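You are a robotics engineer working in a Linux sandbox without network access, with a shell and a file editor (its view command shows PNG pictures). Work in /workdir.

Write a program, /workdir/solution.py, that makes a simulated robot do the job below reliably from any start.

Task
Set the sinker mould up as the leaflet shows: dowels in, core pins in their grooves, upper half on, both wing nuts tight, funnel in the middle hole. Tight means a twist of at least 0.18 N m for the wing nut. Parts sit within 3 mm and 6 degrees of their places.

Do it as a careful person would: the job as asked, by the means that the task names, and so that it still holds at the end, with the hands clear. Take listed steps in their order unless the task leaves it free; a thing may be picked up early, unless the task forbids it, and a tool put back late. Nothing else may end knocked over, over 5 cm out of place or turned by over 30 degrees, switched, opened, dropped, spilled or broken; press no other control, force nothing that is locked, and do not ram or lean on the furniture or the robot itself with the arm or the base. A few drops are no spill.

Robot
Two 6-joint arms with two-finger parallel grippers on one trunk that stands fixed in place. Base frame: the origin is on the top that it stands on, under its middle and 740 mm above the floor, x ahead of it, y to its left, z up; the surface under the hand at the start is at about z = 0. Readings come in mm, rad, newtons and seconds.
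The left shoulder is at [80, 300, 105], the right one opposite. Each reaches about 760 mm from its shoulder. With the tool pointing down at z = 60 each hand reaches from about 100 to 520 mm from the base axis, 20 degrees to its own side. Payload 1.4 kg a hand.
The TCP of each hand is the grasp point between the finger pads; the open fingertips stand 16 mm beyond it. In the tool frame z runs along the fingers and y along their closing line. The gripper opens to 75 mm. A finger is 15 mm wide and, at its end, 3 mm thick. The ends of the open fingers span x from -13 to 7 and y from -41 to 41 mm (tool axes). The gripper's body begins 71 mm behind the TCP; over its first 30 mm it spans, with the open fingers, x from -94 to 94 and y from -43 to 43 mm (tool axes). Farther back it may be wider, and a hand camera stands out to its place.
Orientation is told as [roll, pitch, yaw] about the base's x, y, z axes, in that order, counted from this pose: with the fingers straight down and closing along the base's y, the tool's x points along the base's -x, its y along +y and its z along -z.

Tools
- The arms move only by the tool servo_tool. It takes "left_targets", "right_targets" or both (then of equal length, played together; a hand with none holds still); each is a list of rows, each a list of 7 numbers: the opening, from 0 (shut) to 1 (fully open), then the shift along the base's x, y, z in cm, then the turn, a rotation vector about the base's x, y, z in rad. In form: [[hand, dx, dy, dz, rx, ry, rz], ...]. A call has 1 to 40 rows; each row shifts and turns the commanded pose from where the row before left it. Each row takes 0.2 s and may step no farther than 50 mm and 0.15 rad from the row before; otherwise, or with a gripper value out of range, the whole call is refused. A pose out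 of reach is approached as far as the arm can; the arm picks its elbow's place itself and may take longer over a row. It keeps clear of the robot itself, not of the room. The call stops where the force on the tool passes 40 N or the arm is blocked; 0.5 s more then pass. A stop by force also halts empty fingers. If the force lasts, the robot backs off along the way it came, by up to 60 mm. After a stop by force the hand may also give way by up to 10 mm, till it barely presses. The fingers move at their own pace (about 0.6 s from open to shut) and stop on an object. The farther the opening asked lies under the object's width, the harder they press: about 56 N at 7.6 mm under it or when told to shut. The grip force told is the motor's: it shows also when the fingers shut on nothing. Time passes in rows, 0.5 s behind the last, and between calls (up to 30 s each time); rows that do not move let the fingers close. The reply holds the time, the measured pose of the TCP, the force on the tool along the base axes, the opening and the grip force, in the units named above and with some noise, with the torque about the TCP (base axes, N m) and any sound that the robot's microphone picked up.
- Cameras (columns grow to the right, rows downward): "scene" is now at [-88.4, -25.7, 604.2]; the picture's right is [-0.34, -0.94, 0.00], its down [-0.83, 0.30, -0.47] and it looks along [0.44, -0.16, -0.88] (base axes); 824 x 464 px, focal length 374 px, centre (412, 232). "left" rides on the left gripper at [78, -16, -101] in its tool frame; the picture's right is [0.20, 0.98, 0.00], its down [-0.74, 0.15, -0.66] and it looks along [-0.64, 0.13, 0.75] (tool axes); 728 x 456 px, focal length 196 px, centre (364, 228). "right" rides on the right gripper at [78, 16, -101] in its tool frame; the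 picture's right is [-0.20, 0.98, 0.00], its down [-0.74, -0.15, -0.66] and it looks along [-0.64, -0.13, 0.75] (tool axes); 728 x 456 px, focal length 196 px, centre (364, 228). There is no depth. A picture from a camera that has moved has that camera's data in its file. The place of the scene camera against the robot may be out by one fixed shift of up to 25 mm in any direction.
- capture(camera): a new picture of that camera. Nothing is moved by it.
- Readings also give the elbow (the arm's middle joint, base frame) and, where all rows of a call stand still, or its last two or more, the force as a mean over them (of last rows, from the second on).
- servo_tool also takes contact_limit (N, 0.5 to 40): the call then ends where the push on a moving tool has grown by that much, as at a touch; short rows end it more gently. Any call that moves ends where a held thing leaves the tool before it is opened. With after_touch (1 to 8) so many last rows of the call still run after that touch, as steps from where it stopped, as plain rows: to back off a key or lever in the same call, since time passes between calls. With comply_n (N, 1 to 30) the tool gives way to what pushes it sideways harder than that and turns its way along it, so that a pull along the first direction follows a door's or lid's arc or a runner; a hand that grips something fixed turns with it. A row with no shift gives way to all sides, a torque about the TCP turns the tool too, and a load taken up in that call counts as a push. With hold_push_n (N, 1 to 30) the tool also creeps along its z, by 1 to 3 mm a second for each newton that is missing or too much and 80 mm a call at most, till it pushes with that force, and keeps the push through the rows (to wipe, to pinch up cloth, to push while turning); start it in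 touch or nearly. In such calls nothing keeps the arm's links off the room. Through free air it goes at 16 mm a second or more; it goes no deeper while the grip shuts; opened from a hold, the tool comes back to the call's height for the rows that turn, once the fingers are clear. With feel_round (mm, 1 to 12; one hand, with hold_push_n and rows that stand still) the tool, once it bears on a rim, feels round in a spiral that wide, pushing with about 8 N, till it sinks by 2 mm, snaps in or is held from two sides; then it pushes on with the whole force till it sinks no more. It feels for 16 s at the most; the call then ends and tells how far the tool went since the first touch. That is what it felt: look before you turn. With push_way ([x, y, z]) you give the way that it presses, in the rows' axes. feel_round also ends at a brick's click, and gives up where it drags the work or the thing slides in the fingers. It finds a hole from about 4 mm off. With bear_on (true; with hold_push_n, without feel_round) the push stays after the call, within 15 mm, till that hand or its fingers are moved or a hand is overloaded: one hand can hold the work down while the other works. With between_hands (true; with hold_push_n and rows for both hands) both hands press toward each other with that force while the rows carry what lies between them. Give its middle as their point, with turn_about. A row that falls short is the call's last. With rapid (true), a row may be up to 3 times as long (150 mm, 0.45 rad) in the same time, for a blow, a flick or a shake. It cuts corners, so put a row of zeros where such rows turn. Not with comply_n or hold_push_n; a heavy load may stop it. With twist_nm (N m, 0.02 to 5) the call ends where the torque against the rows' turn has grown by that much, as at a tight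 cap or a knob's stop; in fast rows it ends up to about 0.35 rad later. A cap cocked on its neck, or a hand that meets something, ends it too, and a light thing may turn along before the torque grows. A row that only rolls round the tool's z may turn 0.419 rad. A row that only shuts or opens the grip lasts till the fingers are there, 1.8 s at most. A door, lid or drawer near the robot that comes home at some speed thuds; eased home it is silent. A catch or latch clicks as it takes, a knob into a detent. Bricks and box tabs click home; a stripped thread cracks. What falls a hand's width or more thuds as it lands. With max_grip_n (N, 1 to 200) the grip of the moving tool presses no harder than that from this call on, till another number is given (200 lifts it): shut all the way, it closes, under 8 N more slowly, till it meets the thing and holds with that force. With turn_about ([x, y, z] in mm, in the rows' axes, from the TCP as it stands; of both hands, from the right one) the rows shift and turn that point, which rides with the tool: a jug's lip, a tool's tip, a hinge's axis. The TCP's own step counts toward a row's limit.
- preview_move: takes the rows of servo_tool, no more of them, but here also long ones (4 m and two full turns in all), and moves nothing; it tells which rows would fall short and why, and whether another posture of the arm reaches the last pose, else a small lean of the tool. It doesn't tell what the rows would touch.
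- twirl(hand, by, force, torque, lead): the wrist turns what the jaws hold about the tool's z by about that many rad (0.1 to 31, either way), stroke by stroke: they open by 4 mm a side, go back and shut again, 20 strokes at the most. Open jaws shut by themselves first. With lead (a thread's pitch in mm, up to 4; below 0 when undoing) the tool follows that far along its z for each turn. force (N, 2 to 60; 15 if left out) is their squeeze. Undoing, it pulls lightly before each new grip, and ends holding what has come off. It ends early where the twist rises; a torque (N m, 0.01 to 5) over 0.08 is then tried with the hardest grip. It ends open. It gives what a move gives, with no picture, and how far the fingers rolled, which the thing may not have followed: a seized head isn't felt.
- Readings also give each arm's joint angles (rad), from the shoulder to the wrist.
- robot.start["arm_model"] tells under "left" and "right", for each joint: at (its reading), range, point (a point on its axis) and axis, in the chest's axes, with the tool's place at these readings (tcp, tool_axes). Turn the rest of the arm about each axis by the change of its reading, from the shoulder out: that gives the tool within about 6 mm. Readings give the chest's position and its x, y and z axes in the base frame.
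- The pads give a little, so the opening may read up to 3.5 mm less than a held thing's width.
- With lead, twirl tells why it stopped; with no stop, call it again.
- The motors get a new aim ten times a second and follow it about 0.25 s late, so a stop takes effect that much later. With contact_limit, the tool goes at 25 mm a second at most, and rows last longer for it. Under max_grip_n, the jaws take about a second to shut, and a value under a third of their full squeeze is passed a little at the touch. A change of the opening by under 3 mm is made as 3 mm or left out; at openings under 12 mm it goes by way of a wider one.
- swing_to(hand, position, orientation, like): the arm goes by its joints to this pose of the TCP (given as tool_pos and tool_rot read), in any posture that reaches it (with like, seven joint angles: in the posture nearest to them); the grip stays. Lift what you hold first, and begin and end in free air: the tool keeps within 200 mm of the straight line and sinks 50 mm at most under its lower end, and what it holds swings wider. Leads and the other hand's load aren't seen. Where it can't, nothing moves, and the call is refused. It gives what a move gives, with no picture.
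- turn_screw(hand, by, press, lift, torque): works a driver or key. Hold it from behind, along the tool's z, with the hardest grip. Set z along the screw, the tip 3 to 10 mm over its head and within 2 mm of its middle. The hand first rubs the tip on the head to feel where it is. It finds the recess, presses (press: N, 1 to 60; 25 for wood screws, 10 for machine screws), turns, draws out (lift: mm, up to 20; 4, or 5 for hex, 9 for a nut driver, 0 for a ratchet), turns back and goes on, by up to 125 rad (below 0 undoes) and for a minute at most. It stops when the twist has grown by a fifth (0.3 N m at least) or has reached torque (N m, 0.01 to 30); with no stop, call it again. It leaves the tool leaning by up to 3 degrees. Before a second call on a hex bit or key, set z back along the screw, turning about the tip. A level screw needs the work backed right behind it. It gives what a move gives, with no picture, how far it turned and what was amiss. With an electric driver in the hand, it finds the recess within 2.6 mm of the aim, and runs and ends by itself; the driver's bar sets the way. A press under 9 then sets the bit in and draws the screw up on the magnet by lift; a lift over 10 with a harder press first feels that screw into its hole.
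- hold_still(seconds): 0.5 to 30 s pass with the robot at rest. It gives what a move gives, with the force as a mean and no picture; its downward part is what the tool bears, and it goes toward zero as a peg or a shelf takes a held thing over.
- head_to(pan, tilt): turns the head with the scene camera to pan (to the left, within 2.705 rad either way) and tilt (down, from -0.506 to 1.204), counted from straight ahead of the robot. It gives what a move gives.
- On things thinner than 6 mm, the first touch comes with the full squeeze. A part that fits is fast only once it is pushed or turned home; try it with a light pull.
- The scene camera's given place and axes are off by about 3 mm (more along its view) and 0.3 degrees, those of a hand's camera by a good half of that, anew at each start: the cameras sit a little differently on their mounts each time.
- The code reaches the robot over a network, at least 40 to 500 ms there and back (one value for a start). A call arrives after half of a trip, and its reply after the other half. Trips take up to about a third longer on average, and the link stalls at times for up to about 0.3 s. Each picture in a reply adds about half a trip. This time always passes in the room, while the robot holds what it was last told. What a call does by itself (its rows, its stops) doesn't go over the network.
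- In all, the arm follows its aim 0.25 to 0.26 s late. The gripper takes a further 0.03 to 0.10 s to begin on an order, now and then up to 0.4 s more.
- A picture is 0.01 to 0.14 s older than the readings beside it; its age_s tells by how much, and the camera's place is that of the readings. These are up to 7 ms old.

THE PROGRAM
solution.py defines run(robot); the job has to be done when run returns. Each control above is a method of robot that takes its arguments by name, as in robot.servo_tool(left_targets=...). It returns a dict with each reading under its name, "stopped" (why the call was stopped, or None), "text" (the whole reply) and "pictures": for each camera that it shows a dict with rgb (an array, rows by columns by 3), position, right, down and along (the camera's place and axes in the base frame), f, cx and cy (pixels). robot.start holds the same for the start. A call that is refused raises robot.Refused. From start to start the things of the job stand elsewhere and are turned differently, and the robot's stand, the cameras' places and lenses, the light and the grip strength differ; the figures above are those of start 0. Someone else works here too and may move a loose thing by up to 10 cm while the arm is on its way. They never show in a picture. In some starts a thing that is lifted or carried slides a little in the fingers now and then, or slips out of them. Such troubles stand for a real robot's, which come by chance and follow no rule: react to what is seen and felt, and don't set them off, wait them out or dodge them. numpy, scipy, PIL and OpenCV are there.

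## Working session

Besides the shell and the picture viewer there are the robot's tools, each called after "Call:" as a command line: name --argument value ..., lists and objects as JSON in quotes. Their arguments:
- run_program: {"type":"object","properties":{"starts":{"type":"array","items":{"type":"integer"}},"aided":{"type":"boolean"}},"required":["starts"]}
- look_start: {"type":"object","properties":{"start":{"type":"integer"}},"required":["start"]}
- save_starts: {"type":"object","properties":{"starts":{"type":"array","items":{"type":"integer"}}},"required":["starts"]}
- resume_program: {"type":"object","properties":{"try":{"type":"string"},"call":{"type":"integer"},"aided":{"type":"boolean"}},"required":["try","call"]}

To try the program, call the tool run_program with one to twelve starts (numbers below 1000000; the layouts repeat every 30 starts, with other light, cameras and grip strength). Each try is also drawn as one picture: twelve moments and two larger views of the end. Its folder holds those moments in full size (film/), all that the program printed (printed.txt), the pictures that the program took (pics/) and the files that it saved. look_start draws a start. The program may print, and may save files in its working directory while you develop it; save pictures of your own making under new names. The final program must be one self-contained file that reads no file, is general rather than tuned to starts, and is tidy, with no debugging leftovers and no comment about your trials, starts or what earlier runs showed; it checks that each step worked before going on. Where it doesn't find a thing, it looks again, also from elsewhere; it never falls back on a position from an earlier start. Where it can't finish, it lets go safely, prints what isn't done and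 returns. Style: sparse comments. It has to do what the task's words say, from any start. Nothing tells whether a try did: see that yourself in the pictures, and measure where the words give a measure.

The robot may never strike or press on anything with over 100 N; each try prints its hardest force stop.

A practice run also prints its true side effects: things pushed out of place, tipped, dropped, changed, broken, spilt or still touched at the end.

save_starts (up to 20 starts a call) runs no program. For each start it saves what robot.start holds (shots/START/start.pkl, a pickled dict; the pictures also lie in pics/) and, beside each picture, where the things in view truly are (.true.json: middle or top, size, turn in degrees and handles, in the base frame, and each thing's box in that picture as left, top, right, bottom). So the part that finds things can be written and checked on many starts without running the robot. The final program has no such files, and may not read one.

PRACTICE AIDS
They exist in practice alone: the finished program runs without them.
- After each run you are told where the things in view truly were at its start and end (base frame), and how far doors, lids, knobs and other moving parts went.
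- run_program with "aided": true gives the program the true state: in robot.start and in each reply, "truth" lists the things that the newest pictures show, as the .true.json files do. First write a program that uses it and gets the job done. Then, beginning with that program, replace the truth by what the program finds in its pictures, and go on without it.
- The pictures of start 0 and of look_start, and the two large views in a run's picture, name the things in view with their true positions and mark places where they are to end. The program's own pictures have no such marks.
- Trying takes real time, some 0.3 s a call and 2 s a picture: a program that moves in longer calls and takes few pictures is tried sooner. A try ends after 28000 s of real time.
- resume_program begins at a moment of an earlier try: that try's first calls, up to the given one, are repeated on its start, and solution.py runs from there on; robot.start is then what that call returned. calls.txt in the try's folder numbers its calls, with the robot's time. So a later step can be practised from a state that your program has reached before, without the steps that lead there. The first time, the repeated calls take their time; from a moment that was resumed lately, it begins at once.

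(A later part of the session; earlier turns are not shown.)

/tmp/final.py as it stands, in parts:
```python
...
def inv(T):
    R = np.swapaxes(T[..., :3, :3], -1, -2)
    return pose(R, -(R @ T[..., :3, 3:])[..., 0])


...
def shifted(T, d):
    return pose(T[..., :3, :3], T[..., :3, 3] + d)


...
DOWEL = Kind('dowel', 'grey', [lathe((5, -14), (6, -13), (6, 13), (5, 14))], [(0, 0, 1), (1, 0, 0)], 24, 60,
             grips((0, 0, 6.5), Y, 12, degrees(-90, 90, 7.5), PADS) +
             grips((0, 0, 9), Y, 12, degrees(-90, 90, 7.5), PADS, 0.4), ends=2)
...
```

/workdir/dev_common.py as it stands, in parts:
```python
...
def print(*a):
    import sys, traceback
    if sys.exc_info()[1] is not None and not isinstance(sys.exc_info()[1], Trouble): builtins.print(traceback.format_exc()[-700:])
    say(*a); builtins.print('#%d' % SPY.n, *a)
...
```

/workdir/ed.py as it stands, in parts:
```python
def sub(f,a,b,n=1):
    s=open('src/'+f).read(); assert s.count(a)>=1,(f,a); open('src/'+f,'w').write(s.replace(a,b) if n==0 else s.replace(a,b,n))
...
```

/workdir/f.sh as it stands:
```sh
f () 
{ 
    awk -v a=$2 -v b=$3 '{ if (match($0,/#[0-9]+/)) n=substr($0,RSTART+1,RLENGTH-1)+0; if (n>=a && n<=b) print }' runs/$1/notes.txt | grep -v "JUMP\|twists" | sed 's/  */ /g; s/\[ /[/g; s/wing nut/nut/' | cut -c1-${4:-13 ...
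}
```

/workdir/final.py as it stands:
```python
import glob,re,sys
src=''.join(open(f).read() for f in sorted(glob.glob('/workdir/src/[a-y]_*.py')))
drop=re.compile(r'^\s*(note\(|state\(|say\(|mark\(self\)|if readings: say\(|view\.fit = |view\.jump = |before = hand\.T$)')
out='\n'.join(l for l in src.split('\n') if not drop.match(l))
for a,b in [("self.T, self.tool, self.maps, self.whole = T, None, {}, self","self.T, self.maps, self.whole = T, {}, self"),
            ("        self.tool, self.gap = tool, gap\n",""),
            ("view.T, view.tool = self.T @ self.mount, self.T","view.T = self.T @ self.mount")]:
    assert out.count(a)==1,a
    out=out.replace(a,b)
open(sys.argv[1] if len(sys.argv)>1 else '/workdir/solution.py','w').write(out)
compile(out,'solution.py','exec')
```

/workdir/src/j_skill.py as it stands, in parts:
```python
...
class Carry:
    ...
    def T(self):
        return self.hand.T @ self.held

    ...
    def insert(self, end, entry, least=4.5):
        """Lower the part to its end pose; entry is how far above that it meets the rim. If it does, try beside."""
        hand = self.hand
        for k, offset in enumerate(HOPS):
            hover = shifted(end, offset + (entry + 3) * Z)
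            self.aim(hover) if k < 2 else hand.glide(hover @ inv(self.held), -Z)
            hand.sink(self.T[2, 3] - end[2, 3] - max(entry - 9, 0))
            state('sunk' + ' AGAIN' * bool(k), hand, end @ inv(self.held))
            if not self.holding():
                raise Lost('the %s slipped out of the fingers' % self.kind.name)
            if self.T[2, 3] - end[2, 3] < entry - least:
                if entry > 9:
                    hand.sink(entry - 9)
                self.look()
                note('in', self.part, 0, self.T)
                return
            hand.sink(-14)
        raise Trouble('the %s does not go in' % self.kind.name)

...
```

```bash
cd /workdir && . ./f.sh; f 045_start315 40 140 125 | head -50
```

```text
#41 examine nut 0.90 [146. -3.9 21.8] t90 | err [-0. 0.1 -0.2] t90
#43 examine nut 0.87 [146.1 -4. 21.7] t90 | err [0.1 -0. -0.3] t90
#45 examine dowel 0.79 [70.9 -251.3 28. ] t0 | err [-0.1 -0.3 0. ] t0
#47 examine dowel 0.72 [71.4 -250.9 27.9] t0 | err [0.4 0.1 -0.1] t0
#49 examine dowel 0.76 [-189.7 -164.3 14. ] t0 | err [0.3 -0.3 0. ] t0
#51 examine dowel 0.71 [-189.4 -164.6 14. ] t0 | err [0.6 -0.6 -0. ] t0
PLAN dowel 5.0 right 12 -190,-164,27 y-36 p7 r0 -> -44,-68,70 y45 p7 r0 True
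#53 refresh dowel 0.75 [-189.3 -164.5 13.6] t0 | err [0.7 -0.5 -0.4] t0
#59 at grip 12.9 miss [0.2 0.9 -1. ] shift [-0.1 0. -0. ] roll 0
#60 shut 12 r [-0.5 -0.2 -1.2 -0.3 0.3 0.2] F [0.1 -0. 1.2] M [0.03 -0.01 0.01] gap 10.3
#63 lifted dowel 0.00 [-189.6 -165.2 30.9] t0 | err [0.4 -1.2 -0.1] t0 [0.18 0. 13.3 ]
#65 brought dowel 0.00 [-43. -67.3 85.4] t0 | err [1. 0.7 8.4] t0
#74 hover dowel 0.00 [-43.3 -67.5 69.1] t0 | err [0.7 0.5 9.1] t0 [0.7 0.5 0.1]
#75 sunk r [0.7 0.5 5.5 0.4 -0.3 -0.2] F [1.5 2. 5.5] M [-0.04 0.04 0.02] gap 10.3
#85 hover dowel 0.00 [-43.4 -67.3 70.1] t0 | err [0.6 0.7 9.1] t0 [0.6 0.7 1.1]
#86 sunk AGAIN r [0.3 0.4 5.5 0.1 -0. -0.1] F [1.4 2. 6.9] M [-0.04 0.07 -0.01] gap 10.3
#96 sunk AGAIN r [3.1 0.1 17.1 1.5 -1.7 -0. ] F [0.4 0.9 13.8] M [0.02 0.03 0. ] gap 10.3
#106 sunk AGAIN r [-2. -0.1 5.8 0.3 -0.3 0.2] F [3.1 1.8 3.1] M [0.01 0. 0.03] gap 10.3
#116 sunk AGAIN r [2.3 2.1 8.2 1.1 -1.3 0.1] F [-1.4 -1.2 10.7] M [0.05 0.04 0.02] gap 10.3
#126 sunk AGAIN r [-1.5 -2.8 16.2 1.1 -1.3 0. ] F [0.9 1.4 14.8] M [-0.06 0.03 -0.02] gap 10.3
#132 sunk AGAIN r [-1.4 2.5 16.1 1. -1.1 0.1] F [1.4 0.5 16. ] M [0.01 0.13 -0.03] gap 10.3
```

```bash
cd /workdir && python3 - <<'E'
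import glob,re
for f in sorted(glob.glob('runs/045_*/notes.txt')):
    L=open(f).read().split('\n'); 
    idx=[i for i,l in enumerate(L) if l.startswith('twists')]
    for k,i in enumerate(idx):
        nxt=' '.join(L[i+1:i+6])
        if 'examine' in nxt:
            s=L[i] if L[i].rstrip().endswith(']') and L[i].count(']')>1 else L[i]+L[i+1]
            v=re.findall(r'-?\d+\.\d*',s.split(']')[0])
            print(f[14:17],len(v),' '.join(v[-14:]))
E
```

```text
301 2 0.33 0.31
301 3 0.19 0.3 0.41
315 2 0.3 0.45
315 3 0.2 0.29 0.34
317 3 0.26 0.29 0.36
317 4 0.24 0.21 0.33 0.39
320 3 0.22 0.35 0.41
320 3 0.25 0.32 0.35
321 4 0.23 0.27 0.38 0.38
321 4 0.27 0.29 0.33 0.42
331 3 0.24 0.28 0.42
331 3 0.2 0.34 0.38
333 3 0.2 0.29 0.34
333 4 0.22 0.25 0.42 0.36
```

```bash
cd /workdir && grep -n "twists\|stroke\|STOP" runs/045_start331/notes.txt | sed -n '14,42p' | sed 's/  */ /g' | cut -c1-170
```

```text
179:#444 stroke wing nut 0.78 [-60. -84.9 82.9] t0 | err [-0. 0.1 -1.1] t0 -0.5
181:#447 stroke end r [ 0.1 0.1 0.9 -0.4 -0.1 0. ] F [0.7 0.5 1.2] M [-0.07 -0.05 0.04] gap 38.1
183:#450 stroke wing nut 0.80 [-60. -84.9 82.3] t0 | err [ 0. 0.1 -0.7] t0 -1.4
185:#453 stroke end r [ 1. -0.1 0.6 -1. -0.1 0. ] F [1.1 2.2 1.1] M [-0.04 -0.02 0.09] gap 38.1
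187:#456 stroke wing nut 0.80 [-60. -84.8 81.8] t0 | err [ 0. 0.2 -0.2] t0 0.4
189:twists [0.04 0.02 0.06 0.04 0.04 0.07 0.06 0.05 0.07 0.07 0.03 0.06 0.06 0.03 0.05 0.05] 38.1 [0.49 0.41 0.83]
190:#474 stroke end r [ 0.3 0.1 1.3 -0.4 0.3 0. ] F [0.5 0.4 0.8] M [ 0.25 -0.23 0.05] gap 38.1
192:#477 stroke wing nut 0.79 [-60. -84.8 81.4] t0 | err [-0. 0.2 -0.6] t0 -1.3
194:twists [0.04 0.02 0.04 0.02 0.11 0.03 0.03 0.07 0.06 0.07 0.04 0.06 0.04 0.05 0.05 0.05] 38.1 [2.41 2.44 2.48]
195:#495 stroke end r [-0.2 0.6 -0.1 -0.7 0.1 0. ] F [2.4 2.4 2.5] M [-0.26 0.13 0.05] gap 38.1
197:#498 stroke wing nut 0.82 [-59.9 -84.9 80.8] t0 | err [ 0.1 0.1 -0.2] t0 0.6
199:twists [0.01 0. 0.02 0.07 0.04 0.06 0.07 0.05 0.05 0.07 0.06 0.05 0.06 0.07 0.04 0.11] 38.1 [0.78 1.33 0.66]
200:#516 stroke end r [-0.1 0.2 0.1 -0.3 -0. 0. ] F [0.8 1.3 0.7] M [ 0.03 -0.05 0.11] gap 38.1
202:#519 stroke wing nut 0.80 [-60. -84.9 80. ] t0 | err [ 0. 0.1 -1. ] t0 1.4
204:twists [0.24 0.28 0.42] 38.1 [1.27 0. 0.52]
205:#524 stroke end r [ 0.2 -0.6 0.5 -0.1 -0.5 -0. ] F [1.3 0. 0.5] M [-0.2 0.08 0.42] gap 38.1
235:#594 stroke wing nut 0.83 [-60. 85.1 87.1] t1 | err [0. 0.1 0.1] t0 -2.4
237:twists [0.06 0.06 0.07 0.08 0.05 0. 0.04 0.06 0.09 0.06 0.02 0.07 0.04 0.06 0.04 0.02] 38.1 [ 1.28 -2.47 3.27]
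238:#612 stroke end l [-0.2 -0.9 0.4 -0.2 0.6 0. ] F [ 1.3 -2.5 3.3] M [0.04 0.07 0.02] gap 38.1
240:#615 stroke wing nut 0.82 [-60. 85. 86.4] t0 | err [-0. 0. -0.6] t0 -0.4
242:#618 stroke end l [ 0.7 -0. 0.7 0. 0.3 0. ] F [ 0.4 0.5 -0.3] M [-0.04 0.05 0.06] gap 38.1
244:#621 stroke wing nut 0.81 [-60. 85. 85.9] t0 | err [-0. 0. -0.1] t0 0.6
246:#624 stroke end l [ 1. 0.3 -0.9 0.2 0.7 0. ] F [ 2.2 -3. -0.2] M [0.12 0.1 0.06] gap 38.1
248:#627 stroke wing nut 0.84 [-60. 85. 85.2] t0 | err [-0. 0. -0.8] t0 0.1
250:#630 stroke end l [0.9 0.6 0.1 0. 0.6 0. ] F [ 1.3 -3. 0.6] M [0.07 0.03 0.06] gap 38.1
252:#633 stroke wing nut 0.82 [-60. 85. 84.6] t0 | err [-0. 0. -0.4] t0 0.0
254:#636 stroke end l [ 0.2 -0.3 1.4 0.3 0.3 0. ] F [ 1.4 -1.9 1.6] M [0.1 0.2 0.1] gap 38.1
256:#639 stroke wing nut 0.83 [-60. 85. 83.8] t0 | err [-0. 0. -0.2] t0 1.1
258:#642 stroke end l [-0.1 -1. -0.7 -0.1 1. 0. ] F [ 1.2 -0.6 0.7] M [-0.03 0.05 0.07] gap 38.1
```

```bash
cd /workdir && python3 - <<'E'
from ed import *
sub('j_skill.py','''            if self.T[2, 3] - end[2, 3] < entry - least:
''','''            left = self.T[2, 3] - end[2, 3]
            if self.kind is DOWEL and entry + 4 < left < entry + 12:
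                # Meeting the rim this early, it has slid down in the fingers.
                self.held = inv(hand.T) @ shifted(self.T, (entry + 1 - left) * Z)
            if left < entry - least:
''')
E
sed -n '/def insert/,/def lay/p' src/j_skill.py; python3 final.py; awk 'length>120{print FNR": "$0}' solution.py; python3 -c "import solution; print('ok')"; cp solution.py final_v2.py
```

```text
    def insert(self, end, entry, least=4.5):
        """Lower the part to its end pose; entry is how far above that it meets the rim. If it does, try beside."""
        hand = self.hand
        for k, offset in enumerate(HOPS):
            hover = shifted(end, offset + (entry + 3) * Z)
            self.aim(hover) if k < 2 else hand.glide(hover @ inv(self.held), -Z)
            hand.sink(self.T[2, 3] - end[2, 3] - max(entry - 9, 0))
            state('sunk' + ' AGAIN' * bool(k), hand, end @ inv(self.held))
            if not self.holding():
                raise Lost('the %s slipped out of the fingers' % self.kind.name)
            left = self.T[2, 3] - end[2, 3]
            if self.kind is DOWEL and entry + 4 < left < entry + 12:
                # Meeting the rim this early, it has slid down in the fingers.
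                self.held = inv(hand.T) @ shifted(self.T, (entry + 1 - left) * Z)
            if left < entry - least:
                if entry > 9:
                    hand.sink(entry - 9)
                self.look()
                note('in', self.part, 0, self.T)
                return
            hand.sink(-14)
        raise Trouble('the %s does not go in' % self.kind.name)

    def lay(self, end):
ok
```

Call:
run_program --starts '[307,308,309,310,311,312,313]' --aided false

```text
start 307: the program ran to its end; ended at 1183 s after 774 calls; force stops 0; side effects: none; picture: runs/046_start307/film.png
truly, at the start (base frame, mm): core pin middle [217.0, 210.0, 28.0], turned -90.0 degrees; core pin middle [217.0, 160.0, 28.0], turned -90.0 degrees; core pin middle [332.0, 210.0, 28.0], turned -90.0 degrees; core pin middle [332.0, 160.0, 28.0], turned -90.0 degrees; steel dowel middle [428.0, -215.0, 28.0], turned 57.0 degrees; steel dowel middle [340.0, -278.0, 14.0], turned -35.0 degrees; upper mould half middle [355.0, 0.0, 30.0], turned -90.0 degrees; pouring funnel middle [279.0, -316.0, 19.0], turned 69.0 degrees; wing nut middle [241.0, -238.0, 22.0], turned -145.0 degrees; wing nut middle [300.0, -174.0, 22.0], turned -176.0 degrees; mould leaflet middle [569.0, -16.0, 133.0], turned -88.0 degrees; casting board middle [290.0, 0.0, 14.0], turned -90.0 degrees; sinker mould middle [216.0, 0.0, 49.0], turned -90.0 degrees
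truly, at the end (base frame, mm): core pin middle [209.0, 17.0, 52.0], turned -91.0 degrees; core pin middle [208.0, -49.0, 52.0], turned -90.0 degrees; core pin middle [209.0, 50.0, 52.0], turned -91.0 degrees; core pin middle [208.0, -16.0, 52.0], turned -90.0 degrees; steel dowel middle [214.0, 68.0, 54.0], turned 159.0 degrees; upper mould half middle [229.0, 1.0, 61.0], turned -90.0 degrees; pouring funnel middle [230.0, 0.0, 78.0], turned 102.0 degrees; wing nut middle [230.0, 85.0, 81.0], turned 109.0 degrees; wing nut middle [230.0, -85.0, 81.0], turned -147.0 degrees
The mould is set up.

start 308: the program ran to its end; ended at 1313 s after 787 calls; force stops 0; side effects: none; picture: runs/046_start308/film.png
truly, at the start (base frame, mm): core pin middle [267.0, 210.0, 28.0], turned -90.0 degrees; core pin middle [267.0, 160.0, 28.0], turned -90.0 degrees; core pin middle [382.0, 210.0, 28.0], turned -90.0 degrees; core pin middle [382.0, 160.0, 28.0], turned -90.0 degrees; steel dowel middle [370.0, -241.0, 28.0], turned 0.0 degrees; steel dowel middle [352.0, -278.0, 14.0], turned 126.0 degrees; upper mould half middle [405.0, 0.0, 30.0], turned -90.0 degrees; pouring funnel middle [450.0, -214.0, 33.0], turned 178.0 degrees; wing nut middle [333.0, -218.0, 22.0], turned -106.0 degrees; wing nut middle [316.0, -293.0, 8.0], turned 93.0 degrees; casting board middle [340.0, 0.0, 14.0], turned -90.0 degrees; mould leaflet middle [607.0, 41.0, 133.0], turned -91.0 degrees; sinker mould middle [266.0, 0.0, 49.0], turned -90.0 degrees
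truly, at the end (base frame, mm): core pin middle [259.0, 17.0, 52.0], turned -90.0 degrees; core pin middle [259.0, -49.0, 52.0], turned -90.0 degrees; core pin middle [259.0, 50.0, 52.0], turned -90.0 degrees; core pin middle [259.0, -16.0, 52.0], turned -90.0 degrees; steel dowel middle [264.0, 68.0, 54.0], turned 105.0 degrees; upper mould half middle [280.0, 1.0, 61.0], turned -90.0 degrees; pouring funnel middle [280.0, 1.0, 78.0], turned 137.0 degrees; wing nut middle [280.0, -85.0, 81.0], turned -161.0 degrees; wing nut middle [280.0, 85.0, 81.0], turned -60.0 degrees
The mould is set up.

start 309: the program ran to its end; ended at 1197 s after 793 calls; force stops 0; side effects: none; picture: runs/046_start309/film.png
truly, at the start (base frame, mm): core pin middle [267.0, 210.0, 28.0], turned -90.0 degrees; core pin middle [267.0, 160.0, 28.0], turned -90.0 degrees; core pin middle [382.0, 210.0, 28.0], turned -90.0 degrees; core pin middle [382.0, 160.0, 28.0], turned -90.0 degrees; steel dowel middle [468.0, -90.0, 28.0], turned -151.0 degrees; steel dowel middle [394.0, -315.0, 14.0], turned -140.0 degrees; upper mould half middle [405.0, 0.0, 30.0], turned -90.0 degrees; pouring funnel middle [474.0, 38.0, 33.0], turned -52.0 degrees; wing nut middle [417.0, -262.0, 22.0], turned -176.0 degrees; wing nut middle [498.0, -169.0, 10.0], turned -100.0 degrees; casting board middle [340.0, 0.0, 14.0], turned -90.0 degrees; sinker mould middle [266.0, 0.0, 49.0], turned -90.0 degrees; mould leaflet middle [626.0, -3.0, 133.0], turned -90.0 degrees
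truly, at the end (base frame, mm): core pin middle [259.0, 17.0, 52.0], turned -90.0 degrees; core pin middle [259.0, -49.0, 52.0], turned -90.0 degrees; core pin middle [259.0, 50.0, 52.0], turned -90.0 degrees; core pin middle [259.0, -16.0, 52.0], turned -90.0 degrees; steel dowel middle [296.0, -68.0, 54.0], turned -148.0 degrees; steel dowel middle [264.0, 68.0, 54.0], turned 167.0 degrees; upper mould half middle [280.0, 1.0, 61.0], turned -90.0 degrees; pouring funnel middle [279.0, 1.0, 78.0], turned -70.0 degrees; wing nut middle [280.0, -85.0, 81.0], turned 87.0 degrees; wing nut middle [280.0, 85.0, 81.0], turned 120.0 degrees
Setback: the fingers closed to 0 mm on the wing nut.
The mould is set up.

start 310: the program ran to its end; ended at 1231 s after 806 calls; force stops 0; side effects: none; picture: runs/046_start310/film.png
truly, at the start (base frame, mm): core pin middle [267.0, 210.0, 28.0], turned -90.0 degrees; core pin middle [267.0, 160.0, 28.0], turned -90.0 degrees; core pin middle [382.0, 210.0, 28.0], turned -90.0 degrees; core pin middle [382.0, 160.0, 28.0], turned -90.0 degrees; steel dowel middle [361.0, -314.0, 14.0], turned -75.0 degrees; steel dowel middle [156.0, -193.0, 14.0], turned 147.0 degrees; upper mould half middle [405.0, 0.0, 30.0], turned -90.0 degrees; pouring funnel middle [206.0, -283.0, 19.0], turned -175.0 degrees; wing nut middle [201.0, -158.0, 22.0], turned 22.0 degrees; wing nut middle [315.0, -250.0, 22.0], turned -61.0 degrees; casting board middle [340.0, 0.0, 14.0], turned -90.0 degrees; sinker mould middle [266.0, 0.0, 49.0], turned -90.0 degrees; mould leaflet middle [605.0, 4.0, 133.0], turned -90.0 degrees
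truly, at the end (base frame, mm): core pin middle [258.0, 17.0, 52.0], turned -90.0 degrees; core pin middle [258.0, -50.0, 52.0], turned -90.0 degrees; core pin middle [259.0, 49.0, 52.0], turned -90.0 degrees; core pin middle [258.0, -16.0, 52.0], turned -91.0 degrees; steel dowel middle [264.0, 68.0, 54.0], turned -118.0 degrees; upper mould half middle [279.0, 0.0, 61.0], turned -90.0 degrees; pouring funnel middle [279.0, 0.0, 78.0], turned 62.0 degrees; wing nut middle [280.0, -85.0, 81.0], turned -154.0 degrees; wing nut middle [280.0, 85.0, 81.0], turned -71.0 degrees
The mould is set up.

start 311: the program ran to its end; ended at 1561 s after 761 calls; force stops 0; side effects: none; picture: runs/046_start311/film.png
truly, at the start (base frame, mm): core pin middle [267.0, 210.0, 28.0], turned -90.0 degrees; core pin middle [267.0, 160.0, 28.0], turned -90.0 degrees; core pin middle [382.0, 210.0, 28.0], turned -90.0 degrees; core pin middle [382.0, 160.0, 28.0], turned -90.0 degrees; steel dowel middle [502.0, -104.0, 14.0], turned 44.0 degrees; steel dowel middle [339.0, -324.0, 14.0], turned -171.0 degrees; upper mould half middle [405.0, 0.0, 30.0], turned -90.0 degrees; pouring funnel middle [433.0, -141.0, 33.0], turned 126.0 degrees; wing nut middle [297.0, -306.0, 8.0], turned -109.0 degrees; wing nut middle [466.0, -244.0, 22.0], turned -18.0 degrees; casting board middle [340.0, 0.0, 14.0], turned -90.0 degrees; sinker mould middle [266.0, 0.0, 49.0], turned -90.0 degrees; mould leaflet middle [623.0, 4.0, 133.0], turned -90.0 degrees
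truly, at the end (base frame, mm): core pin middle [259.0, 17.0, 52.0], turned -90.0 degrees; core pin middle [259.0, -50.0, 52.0], turned -90.0 degrees; core pin middle [258.0, 49.0, 52.0], turned -90.0 degrees; core pin middle [259.0, -17.0, 52.0], turned -90.0 degrees; steel dowel middle [264.0, 68.0, 54.0], turned -142.0 degrees; upper mould half middle [279.0, 0.0, 61.0], turned -90.0 degrees; pouring funnel middle [279.0, 0.0, 78.0], turned 118.0 degrees; wing nut middle [280.0, -85.0, 81.0], turned -155.0 degrees; wing nut middle [280.0, 85.0, 81.0], turned -61.0 degrees
The mould is set up.

start 312: the program ran to its end; ended at 1561 s after 851 calls; force stops 0; side effects: none; picture: runs/046_start312/film.png
truly, at the start (base frame, mm): core pin middle [217.0, 210.0, 28.0], turned -90.0 degrees; core pin middle [217.0, 160.0, 28.0], turned -90.0 degrees; core pin middle [332.0, 210.0, 28.0], turned -90.0 degrees; core pin middle [332.0, 160.0, 28.0], turned -90.0 degrees; steel dowel middle [317.0, -272.0, 14.0], turned 36.0 degrees; steel dowel middle [366.0, -281.0, 6.0], turned 180.0 degrees; upper mould half middle [355.0, 0.0, 30.0], turned -90.0 degrees; pouring funnel middle [437.0, 40.0, 33.0], turned -85.0 degrees; wing nut middle [437.0, -240.0, 22.0], turned -1.0 degrees; wing nut middle [438.0, -85.0, 22.0], turned 25.0 degrees; casting board middle [290.0, 0.0, 14.0], turned -90.0 degrees; mould leaflet middle [570.0, 0.0, 133.0], turned -90.0 degrees; sinker mould middle [216.0, 0.0, 49.0], turned -90.0 degrees
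truly, at the end (base frame, mm): core pin middle [209.0, 17.0, 52.0], turned -91.0 degrees; core pin middle [209.0, -50.0, 52.0], turned -90.0 degrees; core pin middle [209.0, 49.0, 52.0], turned -90.0 degrees; core pin middle [209.0, -17.0, 52.0], turned -90.0 degrees; steel dowel middle [246.0, -68.0, 54.0], turned -38.0 degrees; steel dowel middle [214.0, 68.0, 54.0], turned 12.0 degrees; upper mould half middle [229.0, -1.0, 61.0], turned -90.0 degrees; pouring funnel middle [230.0, 0.0, 78.0], turned -66.0 degrees; wing nut middle [230.0, 85.0, 81.0], turned 113.0 degrees; wing nut middle [230.0, -85.0, 81.0], turned -145.0 degrees
Setback: the dowel is not where it was.
The mould is set up.

start 313: the program ran to its end; ended at 1446 s after 850 calls; force stops 0; side effects: none; picture: runs/046_start313/film.png
truly, at the start (base frame, mm): core pin middle [267.0, 210.0, 28.0], turned -90.0 degrees; core pin middle [267.0, 160.0, 28.0], turned -90.0 degrees; core pin middle [382.0, 210.0, 28.0], turned -90.0 degrees; core pin middle [382.0, 160.0, 28.0], turned -90.0 degrees; steel dowel middle [198.0, -214.0, 28.0], turned 144.0 degrees; steel dowel middle [235.0, -295.0, 14.0], turned -140.0 degrees; upper mould half middle [405.0, 0.0, 30.0], turned -90.0 degrees; pouring funnel middle [397.0, -139.0, 33.0], turned 4.0 degrees; wing nut middle [443.0, -272.0, 11.0], turned 153.0 degrees; wing nut middle [359.0, -281.0, 9.0], turned -129.0 degrees; mould leaflet middle [627.0, -93.0, 133.0], turned -91.0 degrees; casting board middle [340.0, 0.0, 14.0], turned -90.0 degrees; sinker mould middle [266.0, 0.0, 49.0], turned -90.0 degrees
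truly, at the end (base frame, mm): core pin middle [259.0, 17.0, 52.0], turned -89.0 degrees; core pin middle [259.0, -49.0, 52.0], turned -89.0 degrees; core pin middle [258.0, 50.0, 52.0], turned -89.0 degrees; core pin middle [258.0, -16.0, 52.0], turned -89.0 degrees; steel dowel middle [263.0, 69.0, 54.0], turned -178.0 degrees; upper mould half middle [279.0, 1.0, 61.0], turned -90.0 degrees; pouring funnel middle [280.0, 1.0, 78.0], turned 11.0 degrees; wing nut middle [280.0, 86.0, 81.0], turned -68.0 degrees; wing nut middle [280.0, -84.0, 81.0], turned -151.0 degrees
Setback: the dowel is not where it was.
Setback: the fingers closed to 0 mm on the wing nut.
The mould is set up.
```

View /workdir/runs/046_start313/film.png

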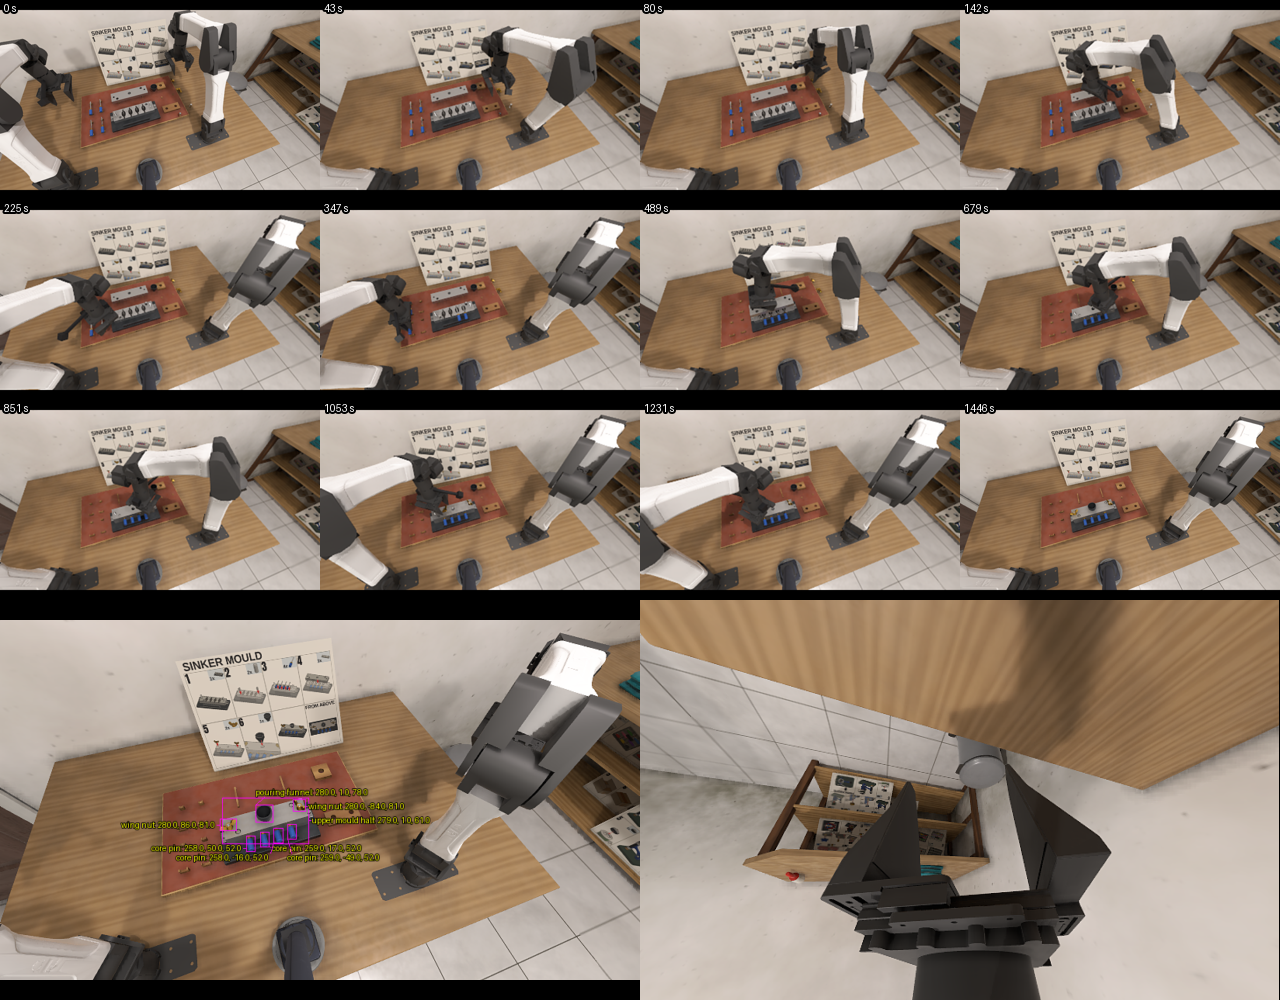

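Call:
run_program --starts '[344,345,346,347,348,349,350]' --aided false

```text
start 344: the program ran to its end; ended at 1220 s after 806 calls; force stops 0; side effects: none; picture: runs/047_start344/film.png
truly, at the start (base frame, mm): core pin middle [267.0, 210.0, 28.0], turned -90.0 degrees; core pin middle [267.0, 160.0, 28.0], turned -90.0 degrees; core pin middle [382.0, 210.0, 28.0], turned -90.0 degrees; core pin middle [382.0, 160.0, 28.0], turned -90.0 degrees; steel dowel middle [429.0, -292.0, 14.0], turned 120.0 degrees; steel dowel middle [364.0, -213.0, 28.0], turned 123.0 degrees; upper mould half middle [405.0, 0.0, 30.0], turned -90.0 degrees; pouring funnel middle [355.0, -302.0, 19.0], turned 64.0 degrees; wing nut middle [465.0, 43.0, 22.0], turned 53.0 degrees; wing nut middle [251.0, -260.0, 22.0], turned 91.0 degrees; casting board middle [340.0, 0.0, 14.0], turned -90.0 degrees; sinker mould middle [266.0, 0.0, 49.0], turned -90.0 degrees; mould leaflet middle [613.0, 24.0, 133.0], turned -91.0 degrees
truly, at the end (base frame, mm): core pin middle [258.0, 17.0, 52.0], turned -90.0 degrees; core pin middle [258.0, -49.0, 52.0], turned -90.0 degrees; core pin middle [258.0, 50.0, 52.0], turned -90.0 degrees; core pin middle [258.0, -16.0, 52.0], turned -90.0 degrees; steel dowel middle [264.0, 68.0, 54.0], turned -141.0 degrees; steel dowel middle [295.0, -68.0, 54.0], turned 140.0 degrees; upper mould half middle [279.0, 1.0, 61.0], turned -90.0 degrees; pouring funnel middle [279.0, 1.0, 78.0], turned 14.0 degrees; wing nut middle [280.0, 85.0, 81.0], turned 61.0 degrees; wing nut middle [280.0, -85.0, 81.0], turned -154.0 degrees
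The mould is set up.

start 345: the program ran to its end; ended at 1609 s after 939 calls; force stops 0; side effects: none; picture: runs/047_start345/film.png
truly, at the start (base frame, mm): core pin middle [267.0, 210.0, 28.0], turned -90.0 degrees; core pin middle [267.0, 160.0, 28.0], turned -90.0 degrees; core pin middle [382.0, 210.0, 28.0], turned -90.0 degrees; core pin middle [382.0, 160.0, 28.0], turned -90.0 degrees; steel dowel middle [411.0, -251.0, 28.0], turned 124.0 degrees; steel dowel middle [150.0, -164.0, 14.0], turned -162.0 degrees; upper mould half middle [405.0, 0.0, 30.0], turned -90.0 degrees; pouring funnel middle [311.0, -293.0, 19.0], turned 118.0 degrees; wing nut middle [486.0, -4.0, 22.0], turned -38.0 degrees; wing nut middle [504.0, -208.0, 11.0], turned 101.0 degrees; casting board middle [340.0, 0.0, 14.0], turned -90.0 degrees; sinker mould middle [266.0, 0.0, 49.0], turned -90.0 degrees; mould leaflet middle [620.0, 0.0, 133.0], turned -90.0 degrees
truly, at the end (base frame, mm): core pin middle [259.0, 17.0, 52.0], turned -90.0 degrees; core pin middle [259.0, -49.0, 52.0], turned -90.0 degrees; core pin middle [259.0, 50.0, 52.0], turned -90.0 degrees; core pin middle [259.0, -16.0, 52.0], turned -90.0 degrees; steel dowel middle [264.0, 68.0, 54.0], turned 129.0 degrees; upper mould half middle [279.0, 1.0, 61.0], turned -90.0 degrees; pouring funnel middle [280.0, 0.0, 78.0], turned 123.0 degrees; wing nut middle [280.0, -85.0, 81.0], turned -156.0 degrees; wing nut middle [280.0, 85.0, 81.0], turned 118.0 degrees
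Setback: the left hand was stopped: stopped in row 6 (left hand): the held thing left the tool; the commanded pose is now the measured one.
Setback: the upper half was not where it had been.
Setback: the fingers closed to 0 mm on the wing nut.
Setback: the fingers closed to 0 mm on the wing nut.
Setback: the wing nut was not where it had been.
Setback: the fingers closed to 0 mm on the wing nut.
The mould is set up.

start 346: the program ran to its end; ended at 1225 s after 802 calls; force stops 0; side effects: none; picture: runs/047_start346/film.png
truly, at the start (base frame, mm): core pin middle [267.0, 210.0, 28.0], turned -90.0 degrees; core pin middle [267.0, 160.0, 28.0], turned -90.0 degrees; core pin middle [382.0, 210.0, 28.0], turned -90.0 degrees; core pin middle [382.0, 160.0, 28.0], turned -90.0 degrees; steel dowel middle [467.0, -212.0, 28.0], turned -19.0 degrees; steel dowel middle [170.0, -204.0, 14.0], turned 160.0 degrees; upper mould half middle [405.0, 0.0, 30.0], turned -90.0 degrees; pouring funnel middle [268.0, -295.0, 19.0], turned -71.0 degrees; wing nut middle [464.0, -129.0, 22.0], turned -47.0 degrees; wing nut middle [176.0, -123.0, 8.0], turned -77.0 degrees; mould leaflet middle [609.0, -57.0, 133.0], turned -89.0 degrees; casting board middle [340.0, 0.0, 14.0], turned -90.0 degrees; sinker mould middle [266.0, 0.0, 49.0], turned -90.0 degrees
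truly, at the end (base frame, mm): core pin middle [259.0, 16.0, 52.0], turned -90.0 degrees; core pin middle [258.0, -49.0, 52.0], turned -90.0 degrees; core pin middle [258.0, 50.0, 52.0], turned -91.0 degrees; core pin middle [258.0, -16.0, 52.0], turned -91.0 degrees; steel dowel middle [264.0, 68.0, 54.0], turned -30.0 degrees; upper mould half middle [279.0, 0.0, 61.0], turned -90.0 degrees; pouring funnel middle [279.0, 0.0, 78.0], turned -81.0 degrees; wing nut middle [280.0, 85.0, 81.0], turned -56.0 degrees; wing nut middle [280.0, -85.0, 81.0], turned -152.0 degrees
The mould is set up.

start 347: the program ran to its end; ended at 1566 s after 845 calls; force stops 0; side effects: none; picture: runs/047_start347/film.png
truly, at the start (base frame, mm): core pin middle [267.0, 260.0, 28.0], turned -90.0 degrees; core pin middle [267.0, 210.0, 28.0], turned -90.0 degrees; core pin middle [382.0, 260.0, 28.0], turned -90.0 degrees; core pin middle [382.0, 210.0, 28.0], turned -90.0 degrees; steel dowel middle [469.0, -22.0, 28.0], turned -25.0 degrees; steel dowel middle [171.0, -135.0, 14.0], turned 131.0 degrees; upper mould half middle [405.0, 50.0, 30.0], turned -90.0 degrees; pouring funnel middle [266.0, -249.0, 14.0], turned 5.0 degrees; wing nut middle [461.0, -84.0, 22.0], turned 104.0 degrees; wing nut middle [187.0, -229.0, 8.0], turned 33.0 degrees; casting board middle [340.0, 50.0, 14.0], turned -90.0 degrees; sinker mould middle [266.0, 50.0, 49.0], turned -90.0 degrees; mould leaflet middle [614.0, 22.0, 133.0], turned -88.0 degrees
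truly, at the end (base frame, mm): core pin middle [259.0, 67.0, 52.0], turned -90.0 degrees; core pin middle [259.0, 1.0, 52.0], turned -90.0 degrees; core pin middle [259.0, 100.0, 52.0], turned -90.0 degrees; core pin middle [259.0, 34.0, 52.0], turned -90.0 degrees; steel dowel middle [264.0, 118.0, 54.0], turned 0.0 degrees; steel dowel middle [296.0, -18.0, 54.0], turned -167.0 degrees; upper mould half middle [280.0, 51.0, 61.0], turned -90.0 degrees; pouring funnel middle [281.0, 51.0, 78.0], turned -121.0 degrees; wing nut middle [280.0, -35.0, 81.0], turned 166.0 degrees; wing nut middle [280.0, 135.0, 81.0], turned 120.0 degrees
Setback: the left hand was stopped: stopped in row 4 (left hand): the held thing left the tool; the commanded pose is now the measured one.
The mould is set up.

start 348: the program ran to its end; ended at 572 s after 352 calls; force stops 0; side effects: none; picture: runs/047_start348/film.png
truly, at the start (base frame, mm): core pin middle [217.0, 160.0, 28.0], turned -90.0 degrees; core pin middle [217.0, 110.0, 28.0], turned -90.0 degrees; core pin middle [332.0, 160.0, 28.0], turned -90.0 degrees; core pin middle [332.0, 110.0, 28.0], turned -90.0 degrees; steel dowel middle [127.0, -229.0, 14.0], turned 23.0 degrees; steel dowel middle [388.0, -312.0, 28.0], turned 65.0 degrees; upper mould half middle [355.0, -50.0, 30.0], turned -90.0 degrees; pouring funnel middle [433.0, -213.0, 33.0], turned -136.0 degrees; wing nut middle [244.0, -363.0, 8.0], turned 154.0 degrees; wing nut middle [121.0, -172.0, 8.0], turned -174.0 degrees; casting board middle [290.0, -50.0, 14.0], turned -90.0 degrees; mould leaflet middle [577.0, -53.0, 133.0], turned -90.0 degrees; sinker mould middle [216.0, -50.0, 49.0], turned -90.0 degrees
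truly, at the end (base frame, mm): core pin middle [217.0, 160.0, 28.0], turned -90.0 degrees; core pin middle [217.0, 110.0, 28.0], turned -90.0 degrees; core pin middle [332.0, 160.0, 28.0], turned -90.0 degrees; core pin middle [332.0, 110.0, 28.0], turned -90.0 degrees; steel dowel middle [116.0, -245.0, 6.0], turned -32.0 degrees; steel dowel middle [246.0, -118.0, 54.0], turned 63.0 degrees; upper mould half middle [355.0, -50.0, 30.0], turned -90.0 degrees; pouring funnel middle [433.0, -213.0, 33.0], turned -136.0 degrees; wing nut middle [244.0, -363.0, 8.0], turned 154.0 degrees; wing nut middle [121.0, -172.0, 8.0], turned -174.0 degrees
Setback: no free way for the right hand.
Setback: the hand does not get to the dowel.
Setback: the fingers closed to 0 mm on the dowel.
Setback: no grip reaches the dowel.
Setback: no grip reaches the dowel.
Setback: the dowel cannot be found.
Cannot go on: the dowel cannot be found.
Not done: dowel, core pin, core pin, core pin, core pin, upper half, wing nut, wing nut, funnel.

start 349: the program ran to its end; ended at 1400 s after 858 calls; force stops 0; side effects: none; picture: runs/047_start349/film.png
truly, at the start (base frame, mm): core pin middle [267.0, 210.0, 28.0], turned -90.0 degrees; core pin middle [267.0, 160.0, 28.0], turned -90.0 degrees; core pin middle [382.0, 210.0, 28.0], turned -90.0 degrees; core pin middle [382.0, 160.0, 28.0], turned -90.0 degrees; steel dowel middle [164.0, -214.0, 14.0], turned -46.0 degrees; steel dowel middle [308.0, -148.0, 28.0], turned -16.0 degrees; upper mould half middle [405.0, 0.0, 30.0], turned -90.0 degrees; pouring funnel middle [359.0, -176.0, 33.0], turned 12.0 degrees; wing nut middle [404.0, -281.0, 9.0], turned -136.0 degrees; wing nut middle [475.0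, -233.0, 22.0], turned -28.0 degrees; mould leaflet middle [629.0, 68.0, 133.0], turned -90.0 degrees; casting board middle [340.0, 0.0, 14.0], turned -90.0 degrees; sinker mould middle [266.0, 0.0, 49.0], turned -90.0 degrees
truly, at the end (base frame, mm): core pin middle [259.0, 17.0, 52.0], turned -90.0 degrees; core pin middle [259.0, -49.0, 52.0], turned -90.0 degrees; core pin middle [259.0, 50.0, 52.0], turned -90.0 degrees; core pin middle [257.0, -16.0, 52.0], turned -90.0 degrees; steel dowel middle [264.0, 68.0, 54.0], turned 132.0 degrees; upper mould half middle [280.0, 1.0, 61.0], turned -91.0 degrees; pouring funnel middle [280.0, 0.0, 78.0], turned 7.0 degrees; wing nut middle [280.0, -85.0, 81.0], turned -154.0 degrees; wing nut middle [280.0, 85.0, 81.0], turned 124.0 degrees
The mould is set up.

start 350: the program ran to its end; ended at 1414 s after 913 calls; force stops 0; side effects: none; picture: runs/047_start350/film.png
truly, at the start (base frame, mm): core pin middle [267.0, 310.0, 28.0], turned -90.0 degrees; core pin middle [267.0, 260.0, 28.0], turned -90.0 degrees; core pin middle [382.0, 310.0, 28.0], turned -90.0 degrees; core pin middle [382.0, 260.0, 28.0], turned -90.0 degrees; steel dowel middle [330.0, -216.0, 14.0], turned -179.0 degrees; steel dowel middle [385.0, -203.0, 14.0], turned -140.0 degrees; upper mould half middle [405.0, 100.0, 30.0], turned -90.0 degrees; pouring funnel middle [450.0, -47.0, 33.0], turned 135.0 degrees; wing nut middle [175.0, -107.0, 8.0], turned -139.0 degrees; wing nut middle [266.0, -183.0, 8.0], turned -165.0 degrees; casting board middle [340.0, 100.0, 14.0], turned -90.0 degrees; sinker mould middle [266.0, 100.0, 49.0], turned -90.0 degrees; mould leaflet middle [626.0, 4.0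, 133.0], turned -92.0 degrees
truly, at the end (base frame, mm): core pin middle [259.0, 117.0, 52.0], turned -90.0 degrees; core pin middle [259.0, 50.0, 52.0], turned -90.0 degrees; core pin middle [259.0, 150.0, 52.0], turned -90.0 degrees; core pin middle [259.0, 83.0, 52.0], turned -90.0 degrees; steel dowel middle [296.0, 32.0, 54.0], turned -161.0 degrees; upper mould half middle [280.0, 101.0, 61.0], turned -90.0 degrees; pouring funnel middle [279.0, 100.0, 78.0], turned 138.0 degrees; wing nut middle [280.0, 15.0, 81.0], turned 107.0 degrees; wing nut middle [280.0, 185.0, 81.0], turned -48.0 degrees; sinker mould middle [266.0, 100.0, 49.0], turned -90.0 degrees
Setback: the left hand was stopped: stopped in row 1 (left hand): the held thing left the tool; the commanded pose is now the measured one.
Setback: the left hand was stopped: stopped in row 5 (left hand): the held thing left the tool; the commanded pose is now the measured one.
Setback: the hand does not get to the funnel.
The mould is set up.
```

View /workdir/runs/047_start348/film.png

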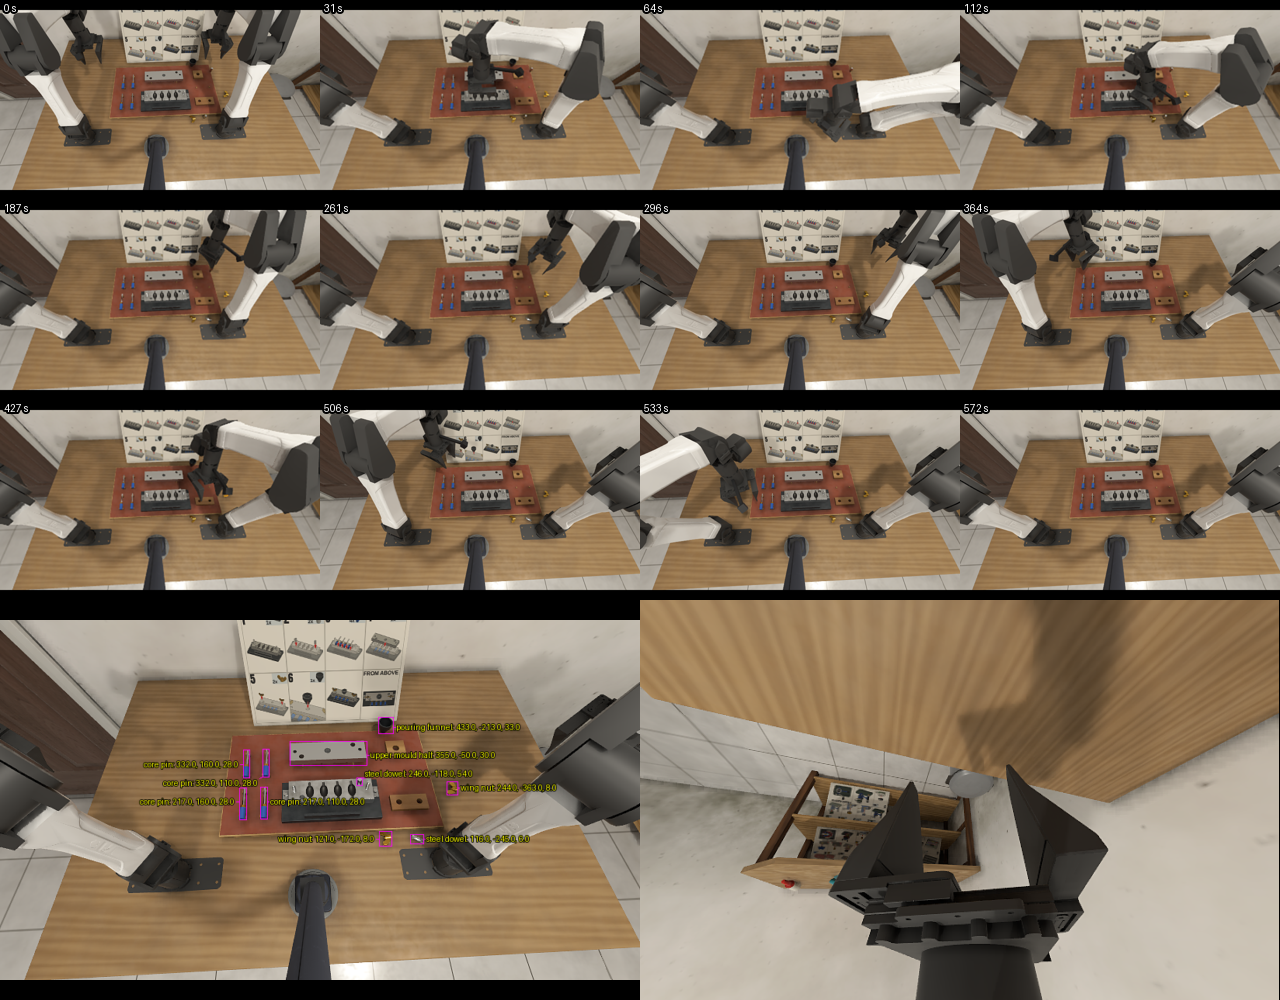

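```bash
cd /workdir; ls -d runs/*_start{18,48,78,108,138,168,198,228,258} 2>/dev/null; for d in runs/*_start{18,48,78,108,138,168,198,228,258}; do [ -f $d/notes.txt ] && echo $d && grep "^PLAN dowel\|^PLAN wing\|Setback\|SHORT\|REACH" $d/notes.txt | cut -c1-120 | head -20; done; cmp solution.py final_v2.py && echo same
```

```text
runs/027_start18
runs/027_start18
PLAN dowel 10.9 right 12 -158,-180,31 y-14 p-22 r0 -> 67,-245,45 y119 p-22 r0 False
PLAN dowel 5.0 right 12 70,-250,41 y40 p0 r0 -> -44,-68,70 y45 p0 r0 True
PLAN dowel 7.3 right 12 98,-261,41 y50 p0 r0 -> -76,68,70 y180 p0 r0 True
PLAN wing nut 20.0 right 12.0 -188,-112,23 y-45 p0 r0 -> 61,-258,39 y100 p0 r0 False
PLAN wing nut 11.5 right 39 45,-246,30 y59 p37 r0 -> 49,-234,37 y90 p-32 r0 False
PLAN wing nut 5.8 right 39 50,-234,35 y-75 p0 r0 -> -60,-85,105 y30 p0 r0 True
PLAN wing nut 15.1 right 39 -43,-307,17 y64 p-22 r0 -> -63,25,92 y60 p47 r0 False
PLAN wing nut 7.7 left 39 -60,28,91 y-103 p0 r0 -> -60,85,105 y60 p0 r0 True
same
```

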